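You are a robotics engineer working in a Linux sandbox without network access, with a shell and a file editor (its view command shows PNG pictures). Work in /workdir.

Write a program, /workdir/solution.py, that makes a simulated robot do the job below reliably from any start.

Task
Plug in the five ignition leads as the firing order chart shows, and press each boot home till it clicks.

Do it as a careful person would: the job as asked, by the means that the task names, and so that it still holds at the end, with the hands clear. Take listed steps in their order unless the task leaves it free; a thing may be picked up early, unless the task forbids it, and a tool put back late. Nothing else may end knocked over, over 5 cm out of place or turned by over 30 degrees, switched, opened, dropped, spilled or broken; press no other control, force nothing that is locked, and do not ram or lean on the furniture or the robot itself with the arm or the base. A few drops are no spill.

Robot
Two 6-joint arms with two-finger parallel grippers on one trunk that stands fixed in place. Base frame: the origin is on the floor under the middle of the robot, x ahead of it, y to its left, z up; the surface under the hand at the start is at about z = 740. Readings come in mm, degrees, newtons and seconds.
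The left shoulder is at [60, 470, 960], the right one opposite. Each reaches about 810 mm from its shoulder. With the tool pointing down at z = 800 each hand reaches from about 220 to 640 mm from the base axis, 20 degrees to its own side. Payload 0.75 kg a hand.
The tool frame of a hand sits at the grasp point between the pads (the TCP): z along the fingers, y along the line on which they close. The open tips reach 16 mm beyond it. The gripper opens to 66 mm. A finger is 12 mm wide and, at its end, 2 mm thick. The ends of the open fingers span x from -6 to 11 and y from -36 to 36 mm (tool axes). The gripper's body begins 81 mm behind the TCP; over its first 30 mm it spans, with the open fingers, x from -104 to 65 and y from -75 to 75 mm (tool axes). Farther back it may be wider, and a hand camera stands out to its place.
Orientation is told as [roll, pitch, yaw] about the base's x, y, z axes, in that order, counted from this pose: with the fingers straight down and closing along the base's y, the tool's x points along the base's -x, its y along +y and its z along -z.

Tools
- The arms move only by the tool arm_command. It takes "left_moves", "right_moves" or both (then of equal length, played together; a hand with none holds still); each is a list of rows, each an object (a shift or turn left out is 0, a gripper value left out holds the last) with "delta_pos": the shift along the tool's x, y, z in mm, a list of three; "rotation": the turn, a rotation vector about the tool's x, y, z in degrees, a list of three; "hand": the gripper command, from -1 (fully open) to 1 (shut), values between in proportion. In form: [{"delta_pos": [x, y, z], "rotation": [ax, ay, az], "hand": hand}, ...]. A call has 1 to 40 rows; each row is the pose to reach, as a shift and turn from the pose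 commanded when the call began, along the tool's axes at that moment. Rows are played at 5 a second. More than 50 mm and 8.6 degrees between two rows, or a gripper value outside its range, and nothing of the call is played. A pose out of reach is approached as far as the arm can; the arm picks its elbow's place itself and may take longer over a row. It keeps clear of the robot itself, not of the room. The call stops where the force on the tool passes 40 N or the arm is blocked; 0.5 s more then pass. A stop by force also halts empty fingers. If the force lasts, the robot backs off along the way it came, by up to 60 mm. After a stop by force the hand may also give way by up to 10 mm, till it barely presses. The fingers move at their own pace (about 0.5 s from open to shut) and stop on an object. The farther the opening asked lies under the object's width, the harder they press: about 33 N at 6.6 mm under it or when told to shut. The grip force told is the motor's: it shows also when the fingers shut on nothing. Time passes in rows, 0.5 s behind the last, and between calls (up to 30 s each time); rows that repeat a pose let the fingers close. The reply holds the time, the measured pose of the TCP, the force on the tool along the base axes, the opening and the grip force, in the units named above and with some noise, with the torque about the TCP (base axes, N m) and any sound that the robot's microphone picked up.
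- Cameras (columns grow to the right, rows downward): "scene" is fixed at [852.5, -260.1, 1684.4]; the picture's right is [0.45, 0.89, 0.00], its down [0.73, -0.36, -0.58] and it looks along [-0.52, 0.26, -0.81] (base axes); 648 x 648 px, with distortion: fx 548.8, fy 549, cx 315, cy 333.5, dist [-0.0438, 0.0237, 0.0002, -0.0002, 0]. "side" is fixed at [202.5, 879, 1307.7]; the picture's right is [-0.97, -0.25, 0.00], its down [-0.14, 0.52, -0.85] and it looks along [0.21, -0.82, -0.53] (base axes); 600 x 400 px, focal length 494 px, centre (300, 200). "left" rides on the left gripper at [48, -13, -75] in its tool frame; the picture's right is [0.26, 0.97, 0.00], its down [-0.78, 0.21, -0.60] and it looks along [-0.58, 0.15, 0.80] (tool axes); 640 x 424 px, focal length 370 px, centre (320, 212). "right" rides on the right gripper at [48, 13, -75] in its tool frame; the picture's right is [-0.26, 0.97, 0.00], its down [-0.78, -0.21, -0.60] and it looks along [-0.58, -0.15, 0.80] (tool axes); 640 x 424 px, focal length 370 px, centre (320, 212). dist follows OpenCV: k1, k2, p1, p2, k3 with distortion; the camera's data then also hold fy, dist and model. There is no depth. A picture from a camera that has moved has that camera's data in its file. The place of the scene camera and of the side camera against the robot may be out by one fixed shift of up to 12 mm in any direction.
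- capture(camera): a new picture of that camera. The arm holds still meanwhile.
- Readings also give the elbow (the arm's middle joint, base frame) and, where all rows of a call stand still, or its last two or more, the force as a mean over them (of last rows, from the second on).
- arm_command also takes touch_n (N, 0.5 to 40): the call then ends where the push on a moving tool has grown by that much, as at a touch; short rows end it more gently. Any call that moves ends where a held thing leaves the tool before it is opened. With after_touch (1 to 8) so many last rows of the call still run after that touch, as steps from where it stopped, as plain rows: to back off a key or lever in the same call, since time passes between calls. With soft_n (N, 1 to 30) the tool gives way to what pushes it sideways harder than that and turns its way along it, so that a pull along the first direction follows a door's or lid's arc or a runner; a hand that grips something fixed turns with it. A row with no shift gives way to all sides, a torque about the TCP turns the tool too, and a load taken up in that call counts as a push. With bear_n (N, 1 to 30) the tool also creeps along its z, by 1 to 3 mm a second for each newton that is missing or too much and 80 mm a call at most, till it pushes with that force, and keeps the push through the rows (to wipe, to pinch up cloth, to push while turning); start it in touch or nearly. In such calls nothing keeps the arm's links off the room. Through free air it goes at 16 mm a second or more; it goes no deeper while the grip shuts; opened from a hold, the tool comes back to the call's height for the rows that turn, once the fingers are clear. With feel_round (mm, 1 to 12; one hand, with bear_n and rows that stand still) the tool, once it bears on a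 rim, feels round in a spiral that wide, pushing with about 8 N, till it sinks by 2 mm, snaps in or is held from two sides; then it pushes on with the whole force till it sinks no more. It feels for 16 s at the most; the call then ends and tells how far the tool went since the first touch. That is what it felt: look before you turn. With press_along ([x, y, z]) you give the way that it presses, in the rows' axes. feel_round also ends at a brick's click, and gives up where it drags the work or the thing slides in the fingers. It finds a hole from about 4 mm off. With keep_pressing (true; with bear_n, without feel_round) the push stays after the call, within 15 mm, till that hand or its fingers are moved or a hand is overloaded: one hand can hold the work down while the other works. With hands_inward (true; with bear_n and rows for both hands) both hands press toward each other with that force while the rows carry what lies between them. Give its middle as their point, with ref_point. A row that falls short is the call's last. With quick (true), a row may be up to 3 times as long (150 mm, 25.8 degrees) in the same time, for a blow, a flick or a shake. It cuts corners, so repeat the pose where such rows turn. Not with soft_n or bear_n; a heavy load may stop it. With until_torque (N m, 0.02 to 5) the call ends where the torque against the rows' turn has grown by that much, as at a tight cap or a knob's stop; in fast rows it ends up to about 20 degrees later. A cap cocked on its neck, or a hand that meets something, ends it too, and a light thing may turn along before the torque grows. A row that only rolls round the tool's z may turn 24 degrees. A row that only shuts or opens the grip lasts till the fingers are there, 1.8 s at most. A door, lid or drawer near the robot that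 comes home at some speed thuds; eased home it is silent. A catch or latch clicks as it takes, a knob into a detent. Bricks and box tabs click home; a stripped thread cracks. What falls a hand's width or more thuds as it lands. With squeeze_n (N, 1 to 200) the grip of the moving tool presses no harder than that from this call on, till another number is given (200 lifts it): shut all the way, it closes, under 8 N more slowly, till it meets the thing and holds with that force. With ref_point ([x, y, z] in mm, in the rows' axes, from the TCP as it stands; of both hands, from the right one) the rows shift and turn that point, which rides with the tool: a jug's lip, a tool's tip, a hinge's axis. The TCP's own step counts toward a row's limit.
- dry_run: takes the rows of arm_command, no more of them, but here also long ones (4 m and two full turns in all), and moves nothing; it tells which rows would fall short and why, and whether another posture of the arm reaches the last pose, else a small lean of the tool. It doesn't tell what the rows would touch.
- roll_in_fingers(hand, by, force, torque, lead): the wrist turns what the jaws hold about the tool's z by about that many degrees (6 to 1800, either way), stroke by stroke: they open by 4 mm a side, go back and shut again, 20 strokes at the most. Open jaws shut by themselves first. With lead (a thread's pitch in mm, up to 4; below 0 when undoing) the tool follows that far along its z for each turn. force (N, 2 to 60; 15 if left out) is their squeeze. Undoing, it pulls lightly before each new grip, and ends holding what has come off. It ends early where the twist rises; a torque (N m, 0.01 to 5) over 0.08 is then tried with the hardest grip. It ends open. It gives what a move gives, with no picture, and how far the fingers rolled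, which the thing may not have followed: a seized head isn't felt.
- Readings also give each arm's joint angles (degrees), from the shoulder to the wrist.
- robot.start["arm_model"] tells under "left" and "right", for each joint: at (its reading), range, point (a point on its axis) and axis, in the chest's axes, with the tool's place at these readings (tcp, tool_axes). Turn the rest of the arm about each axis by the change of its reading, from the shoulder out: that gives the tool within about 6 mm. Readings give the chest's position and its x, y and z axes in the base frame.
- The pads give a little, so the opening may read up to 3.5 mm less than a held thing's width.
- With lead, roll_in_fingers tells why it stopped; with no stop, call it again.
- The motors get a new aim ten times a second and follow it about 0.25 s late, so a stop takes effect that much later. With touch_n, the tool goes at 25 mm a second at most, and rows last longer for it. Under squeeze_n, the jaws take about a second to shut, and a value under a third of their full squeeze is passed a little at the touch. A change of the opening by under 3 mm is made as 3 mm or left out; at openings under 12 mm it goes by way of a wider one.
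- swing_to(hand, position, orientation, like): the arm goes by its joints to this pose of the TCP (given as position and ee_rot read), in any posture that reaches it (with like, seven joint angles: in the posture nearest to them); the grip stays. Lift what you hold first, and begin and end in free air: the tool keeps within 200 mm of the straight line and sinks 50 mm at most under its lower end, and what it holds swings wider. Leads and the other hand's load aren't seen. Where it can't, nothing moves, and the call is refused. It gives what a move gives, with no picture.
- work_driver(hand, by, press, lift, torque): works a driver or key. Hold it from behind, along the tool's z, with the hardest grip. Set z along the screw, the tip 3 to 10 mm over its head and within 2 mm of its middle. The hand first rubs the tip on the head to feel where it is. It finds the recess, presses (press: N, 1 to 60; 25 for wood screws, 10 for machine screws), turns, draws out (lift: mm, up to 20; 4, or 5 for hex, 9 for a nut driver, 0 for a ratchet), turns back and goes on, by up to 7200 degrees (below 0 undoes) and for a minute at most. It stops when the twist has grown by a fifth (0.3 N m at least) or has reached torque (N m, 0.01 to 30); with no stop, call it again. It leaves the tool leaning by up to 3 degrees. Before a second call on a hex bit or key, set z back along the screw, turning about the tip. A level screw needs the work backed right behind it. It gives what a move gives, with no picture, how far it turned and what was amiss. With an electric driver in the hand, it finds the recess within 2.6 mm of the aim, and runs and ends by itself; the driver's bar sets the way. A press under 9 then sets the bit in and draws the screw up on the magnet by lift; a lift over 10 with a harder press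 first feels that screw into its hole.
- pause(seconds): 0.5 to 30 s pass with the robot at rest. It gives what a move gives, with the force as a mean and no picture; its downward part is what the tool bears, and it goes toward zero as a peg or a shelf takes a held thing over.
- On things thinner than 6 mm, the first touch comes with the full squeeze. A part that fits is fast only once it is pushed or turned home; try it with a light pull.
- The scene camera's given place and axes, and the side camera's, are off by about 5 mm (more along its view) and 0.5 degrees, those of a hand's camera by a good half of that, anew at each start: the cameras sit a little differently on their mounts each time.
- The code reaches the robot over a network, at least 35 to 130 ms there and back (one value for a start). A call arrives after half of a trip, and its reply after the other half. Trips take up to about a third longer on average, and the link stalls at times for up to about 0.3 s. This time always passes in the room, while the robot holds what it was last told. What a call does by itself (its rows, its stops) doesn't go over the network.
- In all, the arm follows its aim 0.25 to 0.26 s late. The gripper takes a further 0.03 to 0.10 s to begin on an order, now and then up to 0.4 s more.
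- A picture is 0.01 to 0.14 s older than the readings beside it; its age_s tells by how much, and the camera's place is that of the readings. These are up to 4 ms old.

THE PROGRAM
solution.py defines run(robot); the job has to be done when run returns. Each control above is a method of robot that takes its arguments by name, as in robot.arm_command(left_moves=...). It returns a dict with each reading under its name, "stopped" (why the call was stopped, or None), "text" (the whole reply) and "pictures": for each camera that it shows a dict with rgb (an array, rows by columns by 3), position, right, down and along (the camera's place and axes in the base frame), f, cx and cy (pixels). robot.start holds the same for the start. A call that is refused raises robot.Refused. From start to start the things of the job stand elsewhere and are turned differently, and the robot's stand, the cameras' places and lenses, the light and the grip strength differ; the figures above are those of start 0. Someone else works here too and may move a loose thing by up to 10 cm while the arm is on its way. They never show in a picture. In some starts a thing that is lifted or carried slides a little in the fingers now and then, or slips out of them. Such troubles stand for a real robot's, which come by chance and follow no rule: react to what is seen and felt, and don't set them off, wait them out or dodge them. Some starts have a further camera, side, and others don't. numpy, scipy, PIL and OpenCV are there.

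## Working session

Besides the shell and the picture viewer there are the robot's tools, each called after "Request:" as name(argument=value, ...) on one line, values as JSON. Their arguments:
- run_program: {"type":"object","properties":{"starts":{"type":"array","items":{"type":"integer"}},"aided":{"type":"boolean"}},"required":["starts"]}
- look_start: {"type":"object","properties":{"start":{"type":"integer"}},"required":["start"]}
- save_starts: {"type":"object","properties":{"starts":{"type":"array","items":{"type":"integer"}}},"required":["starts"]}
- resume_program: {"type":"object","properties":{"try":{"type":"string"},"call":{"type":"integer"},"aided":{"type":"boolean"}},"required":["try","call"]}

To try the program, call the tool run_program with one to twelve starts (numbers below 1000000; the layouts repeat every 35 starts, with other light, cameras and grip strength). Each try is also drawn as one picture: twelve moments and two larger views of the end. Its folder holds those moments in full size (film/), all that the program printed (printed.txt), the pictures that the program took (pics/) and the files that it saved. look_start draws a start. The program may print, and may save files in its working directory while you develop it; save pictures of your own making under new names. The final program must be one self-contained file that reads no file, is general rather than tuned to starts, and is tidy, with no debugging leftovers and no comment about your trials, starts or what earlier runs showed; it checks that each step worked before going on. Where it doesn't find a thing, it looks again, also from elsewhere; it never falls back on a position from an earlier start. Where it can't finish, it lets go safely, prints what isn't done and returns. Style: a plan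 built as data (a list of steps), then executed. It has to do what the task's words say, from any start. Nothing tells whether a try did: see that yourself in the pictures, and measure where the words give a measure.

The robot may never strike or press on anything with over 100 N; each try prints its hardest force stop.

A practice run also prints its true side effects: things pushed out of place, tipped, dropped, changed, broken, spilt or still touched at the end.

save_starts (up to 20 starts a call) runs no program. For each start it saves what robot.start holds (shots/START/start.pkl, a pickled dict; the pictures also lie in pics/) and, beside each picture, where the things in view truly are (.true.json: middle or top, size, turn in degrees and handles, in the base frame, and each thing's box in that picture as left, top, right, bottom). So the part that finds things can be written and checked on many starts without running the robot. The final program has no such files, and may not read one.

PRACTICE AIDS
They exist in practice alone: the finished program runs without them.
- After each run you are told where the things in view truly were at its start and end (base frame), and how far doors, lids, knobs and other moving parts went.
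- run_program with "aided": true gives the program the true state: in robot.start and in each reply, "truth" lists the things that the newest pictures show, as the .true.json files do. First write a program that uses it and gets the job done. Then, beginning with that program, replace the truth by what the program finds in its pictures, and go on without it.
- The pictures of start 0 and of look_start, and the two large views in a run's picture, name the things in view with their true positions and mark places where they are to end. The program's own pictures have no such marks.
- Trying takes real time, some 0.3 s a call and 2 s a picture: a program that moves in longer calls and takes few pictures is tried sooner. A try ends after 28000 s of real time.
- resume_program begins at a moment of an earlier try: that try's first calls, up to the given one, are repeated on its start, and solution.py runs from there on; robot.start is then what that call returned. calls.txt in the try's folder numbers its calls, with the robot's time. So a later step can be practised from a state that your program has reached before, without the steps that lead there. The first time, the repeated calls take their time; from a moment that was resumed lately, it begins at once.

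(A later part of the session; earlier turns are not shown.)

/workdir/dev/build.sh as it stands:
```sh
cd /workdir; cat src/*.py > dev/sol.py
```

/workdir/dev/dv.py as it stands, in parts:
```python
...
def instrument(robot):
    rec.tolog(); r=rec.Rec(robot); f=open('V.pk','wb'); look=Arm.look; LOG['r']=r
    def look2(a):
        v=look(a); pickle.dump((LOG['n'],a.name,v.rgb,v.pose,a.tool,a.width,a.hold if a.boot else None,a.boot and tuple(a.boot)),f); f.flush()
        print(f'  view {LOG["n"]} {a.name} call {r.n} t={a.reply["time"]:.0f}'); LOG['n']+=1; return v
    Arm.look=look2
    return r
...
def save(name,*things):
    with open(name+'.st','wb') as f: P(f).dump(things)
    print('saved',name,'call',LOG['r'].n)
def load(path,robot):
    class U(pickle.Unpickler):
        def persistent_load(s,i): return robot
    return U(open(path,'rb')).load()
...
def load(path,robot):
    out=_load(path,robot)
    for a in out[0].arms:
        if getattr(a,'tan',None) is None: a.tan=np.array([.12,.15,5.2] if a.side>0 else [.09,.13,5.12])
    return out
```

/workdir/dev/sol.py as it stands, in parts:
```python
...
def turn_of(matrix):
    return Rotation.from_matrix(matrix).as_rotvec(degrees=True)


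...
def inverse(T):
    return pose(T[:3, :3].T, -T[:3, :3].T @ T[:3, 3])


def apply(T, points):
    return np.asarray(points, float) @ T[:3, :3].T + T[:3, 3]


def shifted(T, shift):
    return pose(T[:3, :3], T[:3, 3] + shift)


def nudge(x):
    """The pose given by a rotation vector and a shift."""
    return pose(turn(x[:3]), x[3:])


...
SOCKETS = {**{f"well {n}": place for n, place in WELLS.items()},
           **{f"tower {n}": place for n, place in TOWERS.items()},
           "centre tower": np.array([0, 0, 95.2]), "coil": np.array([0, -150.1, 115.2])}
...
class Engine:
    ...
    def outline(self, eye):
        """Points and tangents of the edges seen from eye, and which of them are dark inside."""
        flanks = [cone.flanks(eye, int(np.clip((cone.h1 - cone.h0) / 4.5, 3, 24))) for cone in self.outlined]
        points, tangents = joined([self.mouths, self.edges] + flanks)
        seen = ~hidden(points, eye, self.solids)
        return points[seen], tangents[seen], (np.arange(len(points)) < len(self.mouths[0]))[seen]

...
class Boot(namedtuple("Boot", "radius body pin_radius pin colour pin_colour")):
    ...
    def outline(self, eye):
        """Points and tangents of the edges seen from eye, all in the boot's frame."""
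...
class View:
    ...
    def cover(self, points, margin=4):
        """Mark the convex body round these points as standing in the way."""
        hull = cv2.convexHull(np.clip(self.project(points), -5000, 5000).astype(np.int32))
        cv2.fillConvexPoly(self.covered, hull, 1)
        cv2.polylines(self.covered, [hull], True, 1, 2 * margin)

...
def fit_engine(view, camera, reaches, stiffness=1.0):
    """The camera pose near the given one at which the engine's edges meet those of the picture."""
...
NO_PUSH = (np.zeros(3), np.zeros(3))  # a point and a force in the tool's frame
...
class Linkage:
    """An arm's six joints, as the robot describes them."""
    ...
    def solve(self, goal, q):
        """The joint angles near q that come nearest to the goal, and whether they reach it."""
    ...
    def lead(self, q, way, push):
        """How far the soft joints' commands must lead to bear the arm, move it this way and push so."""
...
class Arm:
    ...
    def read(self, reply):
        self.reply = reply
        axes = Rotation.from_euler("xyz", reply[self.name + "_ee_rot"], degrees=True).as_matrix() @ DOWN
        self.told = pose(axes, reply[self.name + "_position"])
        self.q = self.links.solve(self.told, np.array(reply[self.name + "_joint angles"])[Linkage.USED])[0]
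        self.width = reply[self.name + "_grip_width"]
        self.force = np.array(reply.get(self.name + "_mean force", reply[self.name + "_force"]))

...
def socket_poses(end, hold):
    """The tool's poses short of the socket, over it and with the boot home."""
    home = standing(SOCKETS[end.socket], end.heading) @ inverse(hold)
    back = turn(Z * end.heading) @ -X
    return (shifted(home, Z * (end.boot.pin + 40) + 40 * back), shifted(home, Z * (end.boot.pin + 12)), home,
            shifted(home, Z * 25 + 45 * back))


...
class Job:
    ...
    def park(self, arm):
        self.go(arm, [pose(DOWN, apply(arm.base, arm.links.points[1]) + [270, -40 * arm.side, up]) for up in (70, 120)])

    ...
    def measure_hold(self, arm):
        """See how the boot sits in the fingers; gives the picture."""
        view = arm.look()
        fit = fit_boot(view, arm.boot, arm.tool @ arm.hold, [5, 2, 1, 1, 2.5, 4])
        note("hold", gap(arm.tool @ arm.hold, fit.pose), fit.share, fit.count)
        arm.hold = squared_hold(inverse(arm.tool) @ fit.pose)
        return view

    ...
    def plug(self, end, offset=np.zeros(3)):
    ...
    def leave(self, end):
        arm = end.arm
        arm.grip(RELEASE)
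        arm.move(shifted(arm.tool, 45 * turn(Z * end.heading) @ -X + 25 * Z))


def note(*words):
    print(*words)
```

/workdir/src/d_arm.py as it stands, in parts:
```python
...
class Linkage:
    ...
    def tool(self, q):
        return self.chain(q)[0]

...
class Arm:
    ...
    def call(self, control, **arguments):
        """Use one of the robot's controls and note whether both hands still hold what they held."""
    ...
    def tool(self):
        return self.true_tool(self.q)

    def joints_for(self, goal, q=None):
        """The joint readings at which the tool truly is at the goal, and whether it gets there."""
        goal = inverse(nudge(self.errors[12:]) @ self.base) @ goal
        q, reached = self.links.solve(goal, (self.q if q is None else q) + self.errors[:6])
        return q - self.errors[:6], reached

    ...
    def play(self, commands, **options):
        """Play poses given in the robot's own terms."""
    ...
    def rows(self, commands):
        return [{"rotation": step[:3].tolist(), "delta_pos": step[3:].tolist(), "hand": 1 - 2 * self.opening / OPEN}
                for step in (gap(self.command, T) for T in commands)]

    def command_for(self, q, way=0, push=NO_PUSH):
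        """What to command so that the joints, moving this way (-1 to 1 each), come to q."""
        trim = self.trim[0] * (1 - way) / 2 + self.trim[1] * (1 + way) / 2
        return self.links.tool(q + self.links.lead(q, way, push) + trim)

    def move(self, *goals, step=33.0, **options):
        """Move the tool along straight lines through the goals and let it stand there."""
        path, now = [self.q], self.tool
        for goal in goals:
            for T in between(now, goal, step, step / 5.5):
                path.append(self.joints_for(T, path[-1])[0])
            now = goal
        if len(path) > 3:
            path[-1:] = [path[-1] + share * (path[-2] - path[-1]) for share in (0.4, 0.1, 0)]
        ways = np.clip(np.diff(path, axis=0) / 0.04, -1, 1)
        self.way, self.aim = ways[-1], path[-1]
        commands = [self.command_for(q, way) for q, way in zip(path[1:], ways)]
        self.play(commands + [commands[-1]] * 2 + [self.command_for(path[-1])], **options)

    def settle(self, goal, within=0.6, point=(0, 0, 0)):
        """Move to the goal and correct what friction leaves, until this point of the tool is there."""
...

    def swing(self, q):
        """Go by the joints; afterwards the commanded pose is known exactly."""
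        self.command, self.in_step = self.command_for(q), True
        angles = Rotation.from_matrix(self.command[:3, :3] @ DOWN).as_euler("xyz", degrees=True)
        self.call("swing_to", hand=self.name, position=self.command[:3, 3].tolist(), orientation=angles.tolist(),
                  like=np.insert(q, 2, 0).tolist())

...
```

Request:
resume_program(try="024_start0", call=136, aided=true)

```text
start 0: the program ran to its end; ended at 292 s after 55 calls; force stops 0; side effects: spark lead b is still touched; picture: runs/025_start0/film.png
truly, at the start (base frame, mm): red ignition lead middle [517.0, 479.0, 744.0]; red short boot middle [402.0, 426.0, 748.0], turned 126.0 degrees; red long boot middle [423.0, 377.0, 749.0], turned 126.0 degrees; red ignition lead middle [437.0, 321.0, 744.0]; red short boot middle [319.0, 277.0, 748.0], turned 122.0 degrees; red long boot middle [337.0, 226.0, 749.0], turned 122.0 degrees; red ignition lead middle [495.0, -293.0, 744.0]; red short boot middle [395.0, -216.0, 748.0], turned 65.0 degrees; red long boot middle [362.0, -258.0, 749.0], turned 65.0 degrees; red ignition lead middle [371.0, -294.0, 746.0]; red short boot middle [243.0, -269.0, 748.0], turned 113.0 degrees; red long boot middle [253.0, -321.0, 749.0], turned 113.0 degrees; black ignition lead middle [228.0, 72.0, 744.0]; black short boot middle [225.0, 229.0, 748.0], turned 1.0 degrees; black short boot middle [231.0, -85.0, 748.0], turned -179.0 degrees
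truly, at the end (base frame, mm): red ignition lead middle [517.0, 479.0, 744.0]; red short boot middle [402.0, 426.0, 748.0], turned 126.0 degrees; red long boot middle [423.0, 377.0, 749.0], turned 126.0 degrees; red ignition lead middle [546.0, 6.0, 923.0]; red short boot middle [472.0, 51.0, 826.0], turned -94.0 degrees; red long boot middle [508.0, 42.0, 819.0], turned -76.0 degrees; red ignition lead middle [495.0, -293.0, 744.0]; red short boot middle [395.0, -216.0, 748.0], turned 65.0 degrees; red long boot middle [362.0, -258.0, 749.0], turned 65.0 degrees; red ignition lead middle [371.0, -294.0, 746.0]; red short boot middle [243.0, -269.0, 748.0], turned 113.0 degrees; red long boot middle [253.0, -321.0, 749.0], turned 113.0 degrees; black ignition lead middle [228.0, 72.0, 744.0]; black short boot middle [225.0, 229.0, 748.0], turned 1.0 degrees; black short boot middle [231.0, -85.0, 748.0], turned -179.0 degrees; firing order chart middle [722.0, 64.0, 873.0], turned -92.0 degrees
```

```bash
cd /workdir; cut -c1-200 runs/025_start0/log.txt
```

```text
width 15.3
  view 0 right call 5 t=227
hold [-0.46 -1.14  0.    0.81  1.48 -0.11] 0.45752913804197093 47.58303035636498
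0 [ -2.44  -0.14 -13.87] [ 1.53 -1.51 -6.41] 15.3
4 [ -2.54  -0.1  -13.98] [  1.96   2.09 -10.26] 15.3
8 [ -2.25   0.28 -13.47] [  1.76   3.12 -11.84] 15.3
12 [ -2.43   0.14 -11.52] [  1.02   1.95 -16.9 ] 15.3
16 [ -2.43   0.26 -11.02] [  1.71   6.41 -18.72] 15.2
  [11 arm_command] {'heard': 'pop'}
20 [ 3.75 11.49 28.98] [ 0.12  0.09 -5.56] 15.1
  view 1 right call 12 t=235
hold [-0.46  0.75 -0.    0.21  1.85 -0.5 ] 0.6750268698702119 69.52776759663182
 [('rs', [402.0, 426.0, 748.0], 90), ('rl', [423.0, 377.0, 749.0], 90), ('rs', [377.0, 44.0, 886.0], 2), ('rl', [508.0, 43.0, 811.0], 0), ('rs', [395.0, -216.0, 748.0], 90), ('rl', [362.0, -258.0, 749
  view 2 right call 15 t=236
hold [-0.83  0.28 -0.    0.07 -1.03  0.32] 0.6630652047661907 67.63265088615145
 [('rs', [402.0, 426.0, 748.0], 90), ('rl', [423.0, 377.0, 749.0], 90), ('rs', [372.0, 34.0, 877.0], 2), ('rl', [508.0, 43.0, 811.0], 0), ('rs', [395.0, -216.0, 748.0], 90), ('rl', [362.0, -258.0, 749
  view 3 right call 18 t=238
hold [ 0.07 -0.13 -0.   -0.04  0.75 -0.16] 0.6431468414821774 65.60097783118209
engine [-0.04  0.17 -0.17 -0.46 -0.29  0.89] 135.5345061326954 0.44004709783342666 [ 0.96 -0.13 -0.24]
push 0 [-0.49  1.3   0.29] [0.2  0.05 0.17] [0.09 1.43 3.38] None
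push 0 [-0.11  1.63  0.3 ] [ 0.34 -0.12  0.22] [-0.82 -1.15  5.46] None
push 4 [0.06 1.64 0.28] [ 0.29 -0.34  0.23] [0.62 2.94 6.16] None
push 8 [0.18 1.64 0.2 ] [ 0.3  -0.34  0.33] [0.28 2.87 8.  ] None
push 12 [0.09 1.56 0.21] [ 0.28 -0.25  0.34] [0.86 0.68 9.01] None
push 16 [0.01 1.4  0.12] [ 0.3  -0.14  0.33] [ 1.25  2.77 11.16] None
push 20 [0.16 1.31 0.1 ] [ 0.41 -0.21  0.19] [ 0.56  2.8  16.02] None
push 24 [0.27 1.15 0.11] [ 0.34 -0.33  0.31] [ 0.22  3.87 19.68] None
push 28 [0.27 1.04 0.11] [ 0.34 -0.34  0.31] [-0.47 -1.21 22.99] None
push 32 [0.26 1.09 0.11] [ 0.43 -0.31  0.27] [ 0.05  1.98 26.94] None
push 36 [0.34 0.98 0.1 ] [ 0.43 -0.31  0.18] [-1.63 -1.41 30.79] None
  view 4 right call 35 t=259
hold [ 0.06  0.15  0.    0.   -1.21  0.21] 0.5948819537928782 60.0830773330807
width 16.4
  view 5 left call 44 t=278
hold [-0.14 -0.86  0.   -0.21  0.15  1.07] 0.3739753577884807 54.2264268793297
0 [  1.02   0.28 -40.57] [-2.94  0.31 -6.16] 16.4
4 [  1.     0.37 -40.48] [  0.32  -1.8  -10.26] 16.4
8 [  1.38   0.43 -39.37] [ -2.3    0.48 -12.86] 16.4
12 [  1.42   0.45 -38.97] [ 14.66  -8.4  -15.24] 16.4
16 [  1.39   0.23 -37.53] [  7.75  -4.01 -18.29] 16.4
20 [  1.18   0.04 -37.02] [ 15.28  -7.75 -20.99] 16.4
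24 [  1.23  -0.02 -35.67] [  9.41  -3.63 -23.2 ] 16.4
28 [  1.24  -0.22 -34.74] [ 13.04  -5.25 -24.86] 16.4
32 [  1.35  -0.31 -34.24] [ 17.85  -7.65 -27.88] 16.4
36 [  1.63  -0.31 -33.72] [ 15.03  -5.53 -30.3 ] 16.4
  [55 arm_command] {'stopped': 'stopped in row 3 (left hand): the arm was blocked; the commanded pose is now the measured one', 'stops so far': 1, 'stopped in row 3 (left hand)': 'the arm was blocked;
Traceback (most recent call last):
  File "solution.py", line 14, in run
    arm.play([arm.command_for(q, way, (tip, start[:3, :3].T @ (pull * Z)))] * 3)
    ~~~~~~~~^^^^^^^^^^^^^^^^^^^^^^^^^^^^^^^^^^^^^^^^^^^^^^^^^^^^^^^^^^^^^^^^^^^^
  File "/workdir/dev/sol.py", line 858, in play
    raise Trouble(f"the {self.name} arm was stopped: {reply['stopped'] or 'out of reach'}")
sol.Trouble: the left arm was stopped: stopped in row 3 (left hand): the arm was blocked; the commanded pose is now the measured one
saved fail call 55
```

```bash
cd /workdir/dev; cat > t11.py <<'EOF'
from dv import *
job,A,B=load('/workdir/runs/024_start0/done.st',None)
arm=job.arms[1]; D=rec.load('/workdir/runs/025_start0')
np.set_printoptions(precision=3)
cmd=arm.command; print(arm.trim)
for n,(name,kw,r) in enumerate(D):
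    if n==0 or n>27: continue
    if 'right_moves' in kw:
        cs=[cmd@nudge(np.r_[m['rotation'],m['delta_pos']]) for m in kw['right_moves']]; cmd=cs[-1]
        q0=arm.q; arm.read(r)
        if n>=16:
            qc=arm.links.solve(cs[-2],arm.q)[0]; ql=arm.links.solve(cs[-1],arm.q)[0]
            g=arm.links.lead(arm.q,0,NO_PUSH)
            print(n,len(cs),'moved',arm.q-q0,'cmd-q-g',qc-arm.q-g,'last',ql-arm.q-g, arm.told[:3,3].round(1))
print(arm.links.lead(arm.q,1,NO_PUSH)-g, arm.q)
print(D[20][2]['text'])
EOF
python3 t11.py
```

```text
[[ 0.092 -0.1   -0.009  0.187  0.032  0.324]
 [ 0.001 -0.15  -0.081 -0.224 -0.196 -0.197]]
17 4 moved [ 0.108  1.249  0.695 -3.588 -0.282  3.678] cmd-q-g [ 0.327  0.715  0.293 -0.083  0.33   0.15 ] last [ 0.119 -0.115 -0.138 -0.127  0.302  0.165] [363.3  47.1 888.2]
19 4 moved [-0.01   0.902 -0.019 -0.417 -0.038  1.162] cmd-q-g [ 0.36   0.734  0.253 -0.226  0.212  0.115] last [ 0.152 -0.1   -0.178 -0.269  0.171  0.13 ] [363.4  46.6 880. ]
20 4 moved [ 0.009 -0.036 -0.323 -0.206  0.167  0.084] cmd-q-g [ 0.407 -0.338 -0.283 -0.191  0.267  0.049] last [ 0.171 -0.068  0.101 -0.148  0.116  0.052] [364.2  47.9 882.9]
21 4 moved [ 0.076  0.026  0.042 -0.008  0.098 -0.104] cmd-q-g [ 0.379  0.368  0.443 -0.158  0.255  0.165] last [ 0.119 -0.095  0.142 -0.145  0.06   0.155] [363.6  47.8 882.5]
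22 4 moved [ 0.005 -0.019  0.153  0.229  0.095 -0.055] cmd-q-g [ 0.008 -0.152  0.421 -0.377  0.027  0.205] last [ 0.108 -0.078  0.053 -0.374 -0.03   0.223] [363.3  46.6 881.4]
23 4 moved [ 0.022  0.046 -0.113  0.109  0.112 -0.061] cmd-q-g [-0.045  0.207  0.275 -0.529 -0.342  0.331] last [ 0.086 -0.123  0.171 -0.482 -0.142  0.319] [363.3  46.7 881.5]
24 3 moved [-0.008  0.417  0.102 -0.815 -0.527  0.87 ] cmd-q-g [ 0.093  0.618  0.485 -0.042  0.077 -0.056] last [ 0.093  0.618  0.485 -0.042  0.077 -0.056] [363.   48.2 877.8]
25 3 moved [-0.004  0.039  0.063 -0.398 -0.055  0.391] cmd-q-g [ 0.096  0.99   0.47  -0.058  0.013  0.16 ] last [ 0.096  0.99   0.47  -0.058  0.013  0.16 ] [363.2  48.5 877.8]
26 3 moved [ 0.043  0.065  0.012 -0.289  0.119  0.175] cmd-q-g [ 0.009  1.065  0.68   0.544 -0.228 -0.014] last [ 0.009  1.065  0.68   0.544 -0.228 -0.014] [363.2  48.6 877.8]
27 3 moved [-0.031 -0.025  0.073 -0.1   -0.114  0.038] cmd-q-g [-0.004  1.229  0.836  0.953 -0.234 -0.043] last [-0.004  1.229  0.836  0.953 -0.234 -0.043] [363.3  48.6 877.7]
[0.29  0.822 0.45  0.13  0.13  0.3  ] [ 73.731  41.022  83.907 -79.952  47.892 111.729]
time: 241.3
left_position: [321.2, 424.8, 1033.8]
left_ee_rot: [1.9, 0.5, -3.0]
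left_force: [0.0, -0.4, -0.2]
left_torque: [0.01, -0.01, 0.0]
left_grip_width: 28.4
left_grip_force: 0.1
left_joint angles: [11.2, -17.0, 0.0, 112.9, -1.9, 84.9, 8.3]
left_elbow: [30.0, 476.0, 1264.1]
right_position: [364.2, 47.9, 882.9]
right_ee_rot: [-0.5, -60.4, 17.0]
right_force: [1.3, 2.7, -1.4]
right_torque: [-0.02, -0.02, -0.11]
right_grip_width: 15.1
right_grip_force: 33.2
right_joint angles: [73.6, 40.5, 0.0, 83.5, -78.5, 48.2, 110.4]
right_elbow: [128.1, -239.9, 1149.8]
right joints allow a turn about the tool's z of: [60.0, -280.0]
chest position: [-0.1, 0.0, 960.1]
chest axes: [[1.0, 0.0, 0.0], [0.0, 1.0, 0.0], [0.0, 0.0, 1.0]]
```

```bash
cd /workdir; python3 - <<'EOF'
p='src/d_arm.py'; s=open(p).read()
s=s.replace("def move(self, *goals, step=33.0, **options):","def move(self, *goals, step=33.0, push=NO_PUSH, **options):")
s=s.replace("commands = [self.command_for(q, way) for q, way in zip(path[1:], ways)]","commands = [self.command_for(q, way, push) for q, way in zip(path[1:], ways)]")
s=s.replace("[self.command_for(path[-1])], **options)","[self.command_for(path[-1], 0, push)], **options)")
open(p,'w').write(s)
EOF
sh dev/build.sh; cat > solution.py <<'EOF'
import sys; sys.path.insert(0,'/workdir/dev')
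from dv import *
def run(robot):
    robot=instrument(robot); job,A,B=load('/workdir/runs/024_start0/near.st',robot)
    try:
        for end in (A,B):
            arm, boot, socket = end.arm, end.boot, SOCKETS[end.socket]
            arm.settle(socket_poses(end, arm.hold)[1], 1.5)
            view = job.measure_hold(arm); frame = arm.tool @ arm.hold
            view.cover(apply(frame, boot.outline(apply(inverse(frame), view.eye))[0]), 3)
            fit = fit_engine(view, view.pose, (8, 5, 3, 2, 2))
            fix, tip = fit.pose @ inverse(view.pose), apply(arm.hold, boot.tip)
            home = socket_poses(end, arm.hold)[2]
            def at(depth,off=(0,0)): return inverse(fix) @ shifted(home, np.r_[off,0] + Z * (boot.pin - depth))
            def where(): return apply(fix @ arm.tool, tip) - socket
            def push(f): return (tip, home[:3, :3].T @ (-f * Z))
            for off in ((0,0),(2.5,0),(0,2.5),(-2.5,0),(0,-2.5),(3,3)):
                arm.move(at(-10,off)); arm.move(at(-3,off)); w0=where(); arm.move(at(4,off),push=push(2)); print('own',off,w0,where(),arm.force)
                for r in (1.5,3,4.5,6):
                    if where()[2]<-2: break
                    arm.move(*[at(4,np.add(off,r*np.array([np.cos(a),np.sin(a)]))) for a in np.linspace(0,7,12)],push=push(2)); print('   ',r,where(),arm.force)
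                arm.move(at(-10,where()[:2]))
            job.measure_hold(arm)
            for off,f in (((3,0),8),((0,-3),8),((-2,2),28)):
                arm.move(at(-10,off)); arm.move(at(-2,off)); t=arm.reply['time']
                r=arm.call('arm_command',**{arm.name+'_moves':arm.rows([arm.command]*3)},bear_n=f,feel_round=5,press_along=arm.hold[:3,2].tolist())
                print('builtin',off,where(),turn_of(arm.tool[:3, :3] @ at(0)[:3, :3].T),arm.force,r['time']-t)
                arm.command=arm.command_for(arm.q,0,push(f))
                if f<20: arm.move(at(-12,where()[:2])); arm.swing(arm.aim)
            job.measure_hold(arm); print(r['text'][-600:])
            job.leave(end); job.park(arm)
    except Exception: traceback.print_exc(file=sys.stdout); save("fail",job,A,B)
EOF
```

```text
(no output)
```

Request:
resume_program(try="024_start0", call=79)

```text
start 0: the program ran to its end; ended at 413 s after 111 calls; force stops 0; side effects: none; picture: runs/026_start0/film.png
truly, at the start (base frame, mm): red ignition lead middle [517.0, 479.0, 744.0]; red short boot middle [402.0, 426.0, 748.0], turned 126.0 degrees; red long boot middle [423.0, 377.0, 749.0], turned 126.0 degrees; red ignition lead middle [437.0, 321.0, 744.0]; red short boot middle [319.0, 277.0, 748.0], turned 122.0 degrees; red long boot middle [337.0, 226.0, 749.0], turned 122.0 degrees; red ignition lead middle [495.0, -293.0, 744.0]; red short boot middle [395.0, -216.0, 748.0], turned 65.0 degrees; red long boot middle [362.0, -258.0, 749.0], turned 65.0 degrees; red ignition lead middle [371.0, -294.0, 746.0]; red short boot middle [243.0, -269.0, 748.0], turned 113.0 degrees; red long boot middle [253.0, -321.0, 749.0], turned 113.0 degrees; black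 ignition lead middle [228.0, 72.0, 744.0]; black short boot middle [225.0, 229.0, 748.0], turned 1.0 degrees; black short boot middle [231.0, -85.0, 748.0], turned -179.0 degrees
truly, at the end (base frame, mm): red ignition lead middle [517.0, 479.0, 744.0]; red short boot middle [402.0, 426.0, 748.0], turned 126.0 degrees; red long boot middle [423.0, 377.0, 749.0], turned 126.0 degrees; red ignition lead middle [518.0, -18.0, 912.0]; red short boot middle [450.0, 2.0, 798.0], turned -87.0 degrees; red long boot middle [508.0, 43.0, 811.0], turned -76.0 degrees; red ignition lead middle [495.0, -293.0, 744.0]; red short boot middle [395.0, -216.0, 748.0], turned 65.0 degrees; red long boot middle [362.0, -258.0, 749.0], turned 65.0 degrees; red ignition lead middle [371.0, -294.0, 746.0]; red short boot middle [243.0, -269.0, 748.0], turned 113.0 degrees; red long boot middle [253.0, -321.0, 749.0], turned 113.0 degrees; black ignition lead middle [228.0, 72.0, 744.0]; black short boot middle [225.0, 229.0, 748.0], turned 1.0 degrees; black short boot middle [231.0, -85.0, 748.0], turned -179.0 degrees; firing order chart middle [722.0, 64.0, 873.0], turned -92.0 degrees
```

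```bash
cd /workdir; cut -c1-330 runs/026_start0/log.txt | grep -v '^\(left\|right\|chest\)'
```

```text
  view 0 left call 4 t=147
hold [-0.74 -0.19 -0.    0.05  0.75 -0.16] 0.7412515113687511 101.5514570575189
own (0, 0) [-1.23  1.04  2.16] [ 1.09  1.12 -1.97] [-4.5  2.3  0.5]
    1.5 [-0.09  1.43 -7.73] [ 1.8 -1.6 -1.2]
own (2.5, 0) [ 0.68 -0.01  2.92] [ 2.62 -0.5  -0.41] [-3.4  1.2  2.5]
    1.5 [ 3.32 -0.94 -0.31] [ 3.2 -2.1  1.9]
    3 [ 0.15  1.35 -8.27] [-0.5 -0.2 -1.2]
own (0, 2.5) [-0.83  1.93  2.75] [-0.27  1.89 -3.61] [-8.8  4.5 -0.2]
own (-2.5, 0) [-0.98  1.24  3.13] [-0.81  1.33 -3.93] [ 5.5 -3.9 -0.3]
own (0, -2.5) [ 1.14 -1.64  2.04] [ 2.45 -1.3  -0.28] [2.3 0.  2.9]
    1.5 [ 2.6  -1.82 -0.22] [ 4.7 -2.7  2.4]
    3 [ 2.87 -2.09 -0.27] [ 4.3 -3.4  1.6]
    4.5 [ 0.12  1.32 -8.33] [ 5.1 -4.7 -0.7]
own (3, 3) [2.44 2.3  2.58] [ 2.79  2.   -0.27] [-2.9  1.5  1.8]
    1.5 [ 3.48  1.73 -0.36] [ 8.2 -5.2  2.8]
    3 [ 4.1   1.43 -0.36] [ 5.7 -3.8  2.2]
    4.5 [ 5.45  1.75 -0.21] [ 9.3 -5.2  2.1]
    6 [ 5.61  1.54 -0.31] [11.7 -7.   1.5]
  view 1 left call 39 t=221
hold [-0.03 -0.26 -0.   -0.01  0.22 -0.09] 0.7543153435605402 102.58688672423347
  [42 arm_command] {'the left tool went since the first touch': [-4.9, 2.6, -0.6]}
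builtin (3, 0) [ 3.62 -1.01 -0.78] [-2.22 -1.55  0.22] [0.11 0.63 9.38] 18.100000000000023
  [47 arm_command] {'the left tool went since the first touch': [-4.6, 2.9, -0.6]}
builtin (0, -3) [ 0.06 -3.34 -0.82] [-2.53 -1.71  0.67] [0.26 0.51 9.36] 17.99999999999997
  [52 arm_command] {'stopped': 'stopped in row 3 (left hand): it sank and bears again, or is held from two sides; the commanded pose is now the measured one', 'the left tool went since the first touch': [-1.0, 1.1, -39.9], 'heard': 'snap', 'stopped in row 3 (left hand)': 'it sank and bears again, or is held from two sides; the c
builtin (-2, 2) [ -0.46  -2.46 -40.8 ] [-3.96  0.19 -0.08] [-3.16  2.71 14.67] 9.399999999999977
  view 2 left call 53 t=280
hold [-2.01  0.23 -0.   -0.21 -1.08 -0.41] 0.29750845107000023 41.948691600870035
rce: [0.8, 2.8, 0.9]
the left tool went since the first touch: [-1.0, 1.1, -39.9]
heard: snap
stopped in row 3 (left hand): it sank and bears again, or is held from two sides; the commanded pose is now the measured one
  view 3 right call 61 t=295
hold [-1.27 -0.55  0.   -0.09  1.11  0.63] 0.608866987400466 63.32216668964846
own (0, 0) [ 0.12 -1.7   2.3 ] [-1.01 -0.46 -3.87] [-0.8 -0.5  0.4]
own (2.5, 0) [ 1.96 -1.03  2.69] [ 1.68 -0.14 -0.3 ] [-2.  -5.5  2.6]
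    1.5 [ 3.    1.16 -0.23] [-0.3  1.   3.7]
    3 [ 2.56  1.42 -1.46] [-2.9 -3.   3.6]
    4.5 [ 2.38  1.05 -3.64] [-4.3 -5.3  2.8]
own (0, 2.5) [0.17 1.95 1.92] [ 1.75  1.07 -2.07] [1.4 0.2 2.8]
own (-2.5, 0) [-2.17 -0.4  -0.13] [-1.08 -0.31 -0.73] [-0.1 -4.5  2.3]
    1.5 [-0.01  0.63 -1.06] [-0.1  3.   2.8]
    3 [ 2.09  0.44 -2.98] [0.1 1.6 1.5]
own (0, -2.5) [-0.27 -4.17  1.84] [ 0.69 -2.44 -0.63] [0.1 1.5 3.2]
    1.5 [ 1.03 -0.83 -1.2 ] [ 0.6 -2.   1.4]
    3 [ 1.81  0.22 -3.08] [0.6 2.6 1.6]
own (3, 3) [3.19 2.   1.33] [ 3.56  2.94 -0.31] [-0.8 -3.2  1.6]
    1.5 [ 4.39  4.9  -0.25] [0.6 2.1 2.7]
    3 [ 3.63  2.87 -1.11] [-4.6 -6.5  6.4]
    4.5 [ 3.72  1.54 -4.14] [ -6.5 -12.6   4. ]
  view 4 right call 96 t=369
hold [-10.15   0.47  -0.01   0.13   2.62  -0.38] 0.6400713239942938 64.64720372342367
  [99 arm_command] {'stopped': 'stopped in row 3 (right hand): it sank and bears again, or is held from two sides; the commanded pose is now the measured one', 'the right tool went since the first touch': [-1.6, -0.5, -6.0], 'stopped in row 3 (right hand)': 'it sank and bears again, or is held from two sides; the commanded pose 
builtin (3, 0) [ 3.39  0.87 -7.75] [ 1.51 -1.51  0.14] [-1.02  0.33  7.91] 6.7000000000000455
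  [104 arm_command] {'stopped': 'stopped in row 3 (right hand): it sank and bears again, or is held from two sides; the commanded pose is now the measured one', 'the right tool went since the first touch': [1.5, -0.4, -6.5], 'stopped in row 3 (right hand)': 'it sank and bears again, or is held from two sides; the commanded pose 
builtin (0, -3) [ 3.34  0.74 -7.8 ] [ 1.49 -1.5  -0.15] [ 0.58 -0.15  6.41] 4.5
  [109 arm_command] {'the right tool went since the first touch': [-0.9, -13.8, -1.0]}
builtin (-2, 2) [-2.04 -6.18 -0.5 ] [ 3.65 -2.67  3.68] [1.06 2.99 9.2 ] 17.600000000000023
  view 5 right call 110 t=412
hold [-0.29 -0.08  0.   -0.08  0.03 -0.17] 0.5148594093487064 54.06023798161417
 84.5, 8.3]
the right tool went since the first touch: [-0.9, -13.8, -1.0]
  [111 arm_command] {'right hand out of reach, approached as far as the arm can': "row 1 (row 1: the arm can't take that pose from this posture; short by 0.0 mm and 4.0 degrees)"}
Traceback (most recent call last):
  File "solution.py", line 31, in run
    job.leave(end); job.park(arm)
    ~~~~~~~~~^^^^^
  File "/workdir/dev/sol.py", line 1407, in leave
    arm.grip(RELEASE)
    ~~~~~~~~^^^^^^^^^
  File "/workdir/dev/sol.py", line 907, in grip
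    self.play([self.command] * 5)
    ~~~~~~~~~^^^^^^^^^^^^^^^^^^^^
  File "/workdir/dev/sol.py", line 858, in play
    raise Trouble(f"the {self.name} arm was stopped: {reply['stopped'] or 'out of reach'}")
sol.Trouble: the right arm was stopped: out of reach
saved fail call 111
```

```bash
cd /workdir; python3 - <<'EOF'
p='src/d_arm.py'; s=open(p).read()
s=s.replace("def move(self, *goals, step=33.0, push=NO_PUSH, **options):","def move(self, *goals, step=33.0, **options):")
s=s.replace("commands = [self.command_for(q, way, push) for q, way in zip(path[1:], ways)]","commands = [self.command_for(q, way) for q, way in zip(path[1:], ways)]")
s=s.replace("[self.command_for(path[-1], 0, push)], **options)","[self.command_for(path[-1])], **options)")
s=s.replace('''    def swing(self, q):''','''    def glide(self, goal, run_up):
        """Come to the goal exactly, after a run-up in which no joint turns back and friction stays as it is."""
        q = self.joints_for(goal)[0]
        run = q - self.joints_for(shifted(goal, run_up))[0]
        self.way = np.where(run < 0, -1, 1)
        run = self.way * np.maximum(np.abs(run), 0.4)
        back = [self.command_for(q - 1.8 * run, np.sign(q - 1.8 * run - self.q))] * 3
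        for share in (1, 0.5, 0.2, 0):
            self.play(back * (share == 1) + [self.command_for(q - share * run, self.way)] * 3)
            miss = np.clip(q - share * run - self.q, -0.3, 0.3)
            self.trim = np.clip(self.trim + miss * [self.way < 0, self.way > 0], -0.6, 0.6)
            note("   glide", miss)

    def push(self, goal, point, force):
        """Go on from a glide toward the goal, and press so with this point of the tool."""
        self.play([self.command_for(self.joints_for(goal)[0], self.way, (point, goal[:3, :3].T @ force))] * 3)

    def swing(self, q):''')
open(p,'w').write(s)
EOF
sh dev/build.sh; cat > solution.py <<'EOF'
import sys; sys.path.insert(0,'/workdir/dev')
from dv import *
def run(robot):
    robot=instrument(robot); job,A,B=load('/workdir/runs/024_start0/near.st',robot)
    try:
        for end in (A,B):
            arm, boot, socket = end.arm, end.boot, SOCKETS[end.socket]
            arm.settle(socket_poses(end, arm.hold)[1], 1.5)
            view = job.measure_hold(arm); frame = arm.tool @ arm.hold
            view.cover(apply(frame, boot.outline(apply(inverse(frame), view.eye))[0]), 3)
            fit = fit_engine(view, view.pose, (8, 5, 3, 2, 2))
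            fix, tip = fit.pose @ inverse(view.pose), apply(arm.hold, boot.tip)
            home = socket_poses(end, arm.hold)[2]
            def at(depth,off=(0,0)): return inverse(fix) @ shifted(home, np.r_[off,0] + Z * (boot.pin - depth))
            def where(): return apply(fix @ arm.tool, tip) - socket
            for off in ((0,0),(1.5,0),(0,1.5),(-1.5,0),(0,-1.5),(2.5,0),(0,2.5),(-2.5,0),(0,-2.5),(0,0)):
                arm.glide(at(-1.5,off),8*Z); w0=where(); arm.push(at(4,off),tip,-1*Z); print('own',off,w0,where(),arm.force)
                arm.move(at(-9,where()[:2]))
            job.measure_hold(arm)
            job.plug(end); job.leave(end); job.park(arm)
    except Exception: traceback.print_exc(file=sys.stdout); save("fail",job,A,B)
EOF
```

```text
(no output)
```

Request:
resume_program(try="024_start0", call=79)

```text
start 0: the program ran to its end; ended at 393 s after 188 calls; force stops 0; side effects: none; picture: runs/027_start0/film.png
truly, at the start (base frame, mm): red ignition lead middle [517.0, 479.0, 744.0]; red short boot middle [402.0, 426.0, 748.0], turned 126.0 degrees; red long boot middle [423.0, 377.0, 749.0], turned 126.0 degrees; red ignition lead middle [437.0, 321.0, 744.0]; red short boot middle [319.0, 277.0, 748.0], turned 122.0 degrees; red long boot middle [337.0, 226.0, 749.0], turned 122.0 degrees; red ignition lead middle [495.0, -293.0, 744.0]; red short boot middle [395.0, -216.0, 748.0], turned 65.0 degrees; red long boot middle [362.0, -258.0, 749.0], turned 65.0 degrees; red ignition lead middle [371.0, -294.0, 746.0]; red short boot middle [243.0, -269.0, 748.0], turned 113.0 degrees; red long boot middle [253.0, -321.0, 749.0], turned 113.0 degrees; black ignition lead middle [228.0, 72.0, 744.0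]; black short boot middle [225.0, 229.0, 748.0], turned 1.0 degrees; black short boot middle [231.0, -85.0, 748.0], turned -179.0 degrees
truly, at the end (base frame, mm): red ignition lead middle [517.0, 479.0, 744.0]; red short boot middle [402.0, 426.0, 748.0], turned 126.0 degrees; red long boot middle [423.0, 377.0, 749.0], turned 126.0 degrees; red ignition lead middle [442.0, 46.0, 945.0]; red short boot middle [372.0, 34.0, 843.0], turned -150.0 degrees; red long boot middle [508.0, 43.0, 811.0], turned -76.0 degrees; red ignition lead middle [495.0, -293.0, 744.0]; red short boot middle [395.0, -216.0, 748.0], turned 65.0 degrees; red long boot middle [362.0, -258.0, 749.0], turned 65.0 degrees; red ignition lead middle [371.0, -294.0, 746.0]; red short boot middle [243.0, -269.0, 748.0], turned 113.0 degrees; red long boot middle [253.0, -321.0, 749.0], turned 113.0 degrees; black ignition lead middle [228.0, 72.0, 744.0]; black short boot middle [225.0, 229.0, 748.0], turned 1.0 degrees; black short boot middle [231.0, -85.0, 748.0], turned -179.0 degrees
```

```bash
cd /workdir; grep -v 'glide\|^push' runs/027_start0/log.txt | cut -c1-200; grep glide runs/027_start0/log.txt | sed -n '1,12p;41,52p'
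```

```text
  view 0 left call 4 t=147
hold [-0.72 -0.18  0.    0.06  0.85 -0.2 ] 0.7515028577712612 102.9558915146628
own (0, 0) [-1.45 -0.27 -0.99] [ 0.98 -0.82 -1.1 ] [-6.08  3.28  3.18]
own (1.5, 0) [ 1.59  1.1  -1.13] [ 0.64  0.73 -3.73] [-3.08  1.37  3.36]
own (0, 1.5) [-0.15  0.98  1.48] [ 1.01  1.58 -1.96] [ 1.65 -1.74  3.35]
own (-1.5, 0) [-2.06  0.77  0.54] [ 0.34  0.47 -2.75] [ 0.24 -0.39  2.58]
own (0, -1.5) [ 0.35 -1.37  0.98] [ 0.37 -1.51 -1.09] [-3.88  2.11  4.76]
own (2.5, 0) [ 1.44  0.89 -1.31] [ 0.76  0.58 -2.9 ] [-8.66  4.79  4.51]
own (0, 2.5) [-0.66  2.31  2.15] [-0.38  1.89 -2.27] [-3.28  0.88  3.93]
own (-2.5, 0) [-4.57  0.85 -0.22] [-3.38 -0.23 -0.34] [-8.54  5.27  6.53]
own (0, -2.5) [ 0.03 -2.73  2.13] [-0.16 -2.64 -0.45] [-0.08  0.18  5.29]
own (0, 0) [-1.31  0.28 -0.84] [ 0.28  0.28 -3.58] [-4.54  2.32  2.49]
  view 1 left call 65 t=228
hold [-0.03 -0.27 -0.   -0.03  0.07 -0.02] 0.754954382473596 103.42875039888266
  view 2 left call 70 t=233
hold [-0.1   0.01 -0.   -0.02 -0.11  0.05] 0.7550276301915644 104.19381296643589
engine [ 0.13  0.35  0.24 -1.43  0.33  0.42] 75.6539954306165 0.5077449357759497 [-0.49 -0.25  0.23]
  [92 arm_command] {'heard': 'snap'}
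  view 3 left call 93 t=261
hold [ 0.24  0.01 -0.   -0.24 -1.19  0.09] 0.3017727043642212 42.85172401971941
  view 4 right call 103 t=279
hold [-1.41 -0.42  0.   -0.09  0.78  0.72] 0.6054190596098636 64.17442031864555
own (0, 0) [ 0.88 -0.11  2.93] [ 1.39  0.07 -0.08] [-1.28  0.69  6.61]
own (1.5, 0) [ 1.27 -0.87 -0.06] [ 1.58 -0.61 -0.09] [-3.87 -8.35  7.73]
own (0, 1.5) [-0.2   1.66  2.61] [ 0.17  1.6  -0.15] [-2.25 -3.31  7.13]
own (-1.5, 0) [-1.93 -0.95  0.61] [-0.57  0.06 -1.31] [0.3  2.29 2.95]
own (0, -1.5) [-0.08 -1.02  2.03] [ 0.39 -0.69 -0.75] [-0.79  1.67  5.65]
own (2.5, 0) [ 1.66 -1.25 -0.02] [ 2.94  0.98 -0.02] [-1.53 -1.8   5.11]
own (0, 2.5) [-0.72  2.7   0.22] [-0.47  2.72 -0.18] [-1.55 -3.41  5.48]
own (-2.5, 0) [-1.29  1.66  3.04] [-1.27 -0.43 -3.07] [-0.3  -2.97  3.64]
own (0, -2.5) [-0.5  -3.06 -0.07] [ 0.44 -2.11 -0.21] [-1.77  0.24  6.5 ]
own (0, 0) [-0.82 -1.64 -0.83] [-0.07  1.56 -0.02] [-1.6  -2.64  3.78]
  view 5 right call 164 t=360
hold [-0.75  0.17 -0.    0.    0.04 -0.01] 0.6063297979588789 63.058298987723404
  view 6 right call 168 t=364
hold [ 0.56 -0.24  0.   -0.01  0.13 -0.07] 0.6138655901113274 63.84202137157804
engine [ 0.01  0.11 -0.23 -0.31 -0.41  1.11] 131.80153196963175 0.44377620191795203 [ 1.15 -0.06 -0.4 ]
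  [183 arm_command] {'heard': 'snap'}
  view 7 right call 184 t=383
hold [-0.91  0.26 -0.    0.01  0.38  0.14] 0.3935166083995355 41.31924388195123
   glide [-0.13  0.27 -0.3  -0.02  0.27  0.06]
   glide [ 0.1  -0.1  -0.19  0.1  -0.15 -0.01]
   glide [-0.   -0.06 -0.08  0.15 -0.13 -0.11]
   glide [ 0.04 -0.3   0.06 -0.3  -0.26  0.04]
   glide [ 0.08 -0.17  0.3  -0.01 -0.05  0.06]
   glide [-0.08  0.19  0.27 -0.09  0.21  0.28]
   glide [-0.    0.07  0.04  0.08 -0.07  0.08]
   glide [ 0.03 -0.   -0.3  -0.03  0.3  -0.05]
   glide [-0.12  0.17  0.18 -0.04 -0.17 -0.12]
   glide [ 0.03 -0.01 -0.04 -0.05  0.01 -0.23]
   glide [-0.05 -0.19  0.14  0.17  0.01 -0.3 ]
   glide [-0.06 -0.06  0.14  0.08 -0.1   0.25]
   glide [ 0.05 -0.1  -0.23  0.28 -0.3  -0.28]
   glide [-0.04  0.3  -0.07 -0.17  0.25  0.3 ]
   glide [-0.1  -0.03  0.13 -0.3   0.04  0.16]
   glide [ 0.06  0.14 -0.11  0.3   0.04 -0.13]
   glide [ 0.09 -0.18  0.2  -0.09  0.04  0.1 ]
   glide [-0.12  0.03  0.06  0.19 -0.12 -0.15]
   glide [-0.04  0.15 -0.28  0.1   0.03 -0.11]
   glide [ 0.   -0.06 -0.19  0.12  0.03 -0.09]
   glide [ 0.08 -0.08  0.14 -0.3  -0.3   0.3 ]
   glide [ 0.04 -0.12  0.3  -0.26  0.15  0.14]
   glide [-0.05  0.08  0.05  0.02  0.03 -0.21]
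   glide [-0.04  0.14 -0.11  0.15  0.02 -0.06]
```

```bash
cd /workdir/dev; cat > t11.py <<'EOF'
from dv import *
import matplotlib; matplotlib.use('Agg'); import matplotlib.pyplot as plt
job,A,B=load('/workdir/runs/024_start0/near.st',None)
D=rec.load('/workdir/runs/027_start0')
fig,ax=plt.subplots(6,2,figsize=(15,11))
for c,(arm,lo,hi) in enumerate(((job.arms[0],5,34),(job.arms[1],104,133))):
  cmd=arm.command; R=[]
  for n,(name,kw,r) in enumerate(D):
    k=arm.name+'_moves'
    if k in kw:
        cs=[cmd@nudge(np.r_[m['rotation'],m['delta_pos']]) for m in kw[k]]; cmd=cs[-1]
        arm.read(r)
        if lo<=n<=hi:
            g=arm.links.lead(arm.q,0,NO_PUSH)
            R.append((n,arm.q,np.array([arm.links.solve(T,arm.q)[0]-g for T in cs]),np.array(r[arm.name+'_joint angles'])[Linkage.USED]))
  for j in range(6):
    ax[j,c].plot([r[0] for r in R],[r[1][j] for r in R],'o-')
    ax[j,c].plot([r[0] for r in R],[r[3][j] for r in R]+np.mean([r[1][j]-r[3][j] for r in R]),'x')
    ax[j,c].plot(np.concatenate([r[0]-1+np.arange(1,len(r[2])+1)/len(r[2]) for r in R]),np.concatenate([r[2][:,j] for r in R]),'-'); ax[j,c].grid()
plt.tight_layout(); plt.savefig('/workdir/v/a.png',dpi=85)
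EOF
python3 t11.py
```

```text
Traceback (most recent call last):
  File "/workdir/dev/t11.py", line 2, in <module>
    import matplotlib; matplotlib.use('Agg'); import matplotlib.pyplot as plt
    ^^^^^^^^^^^^^^^^^
ModuleNotFoundError: No module named 'matplotlib'
```

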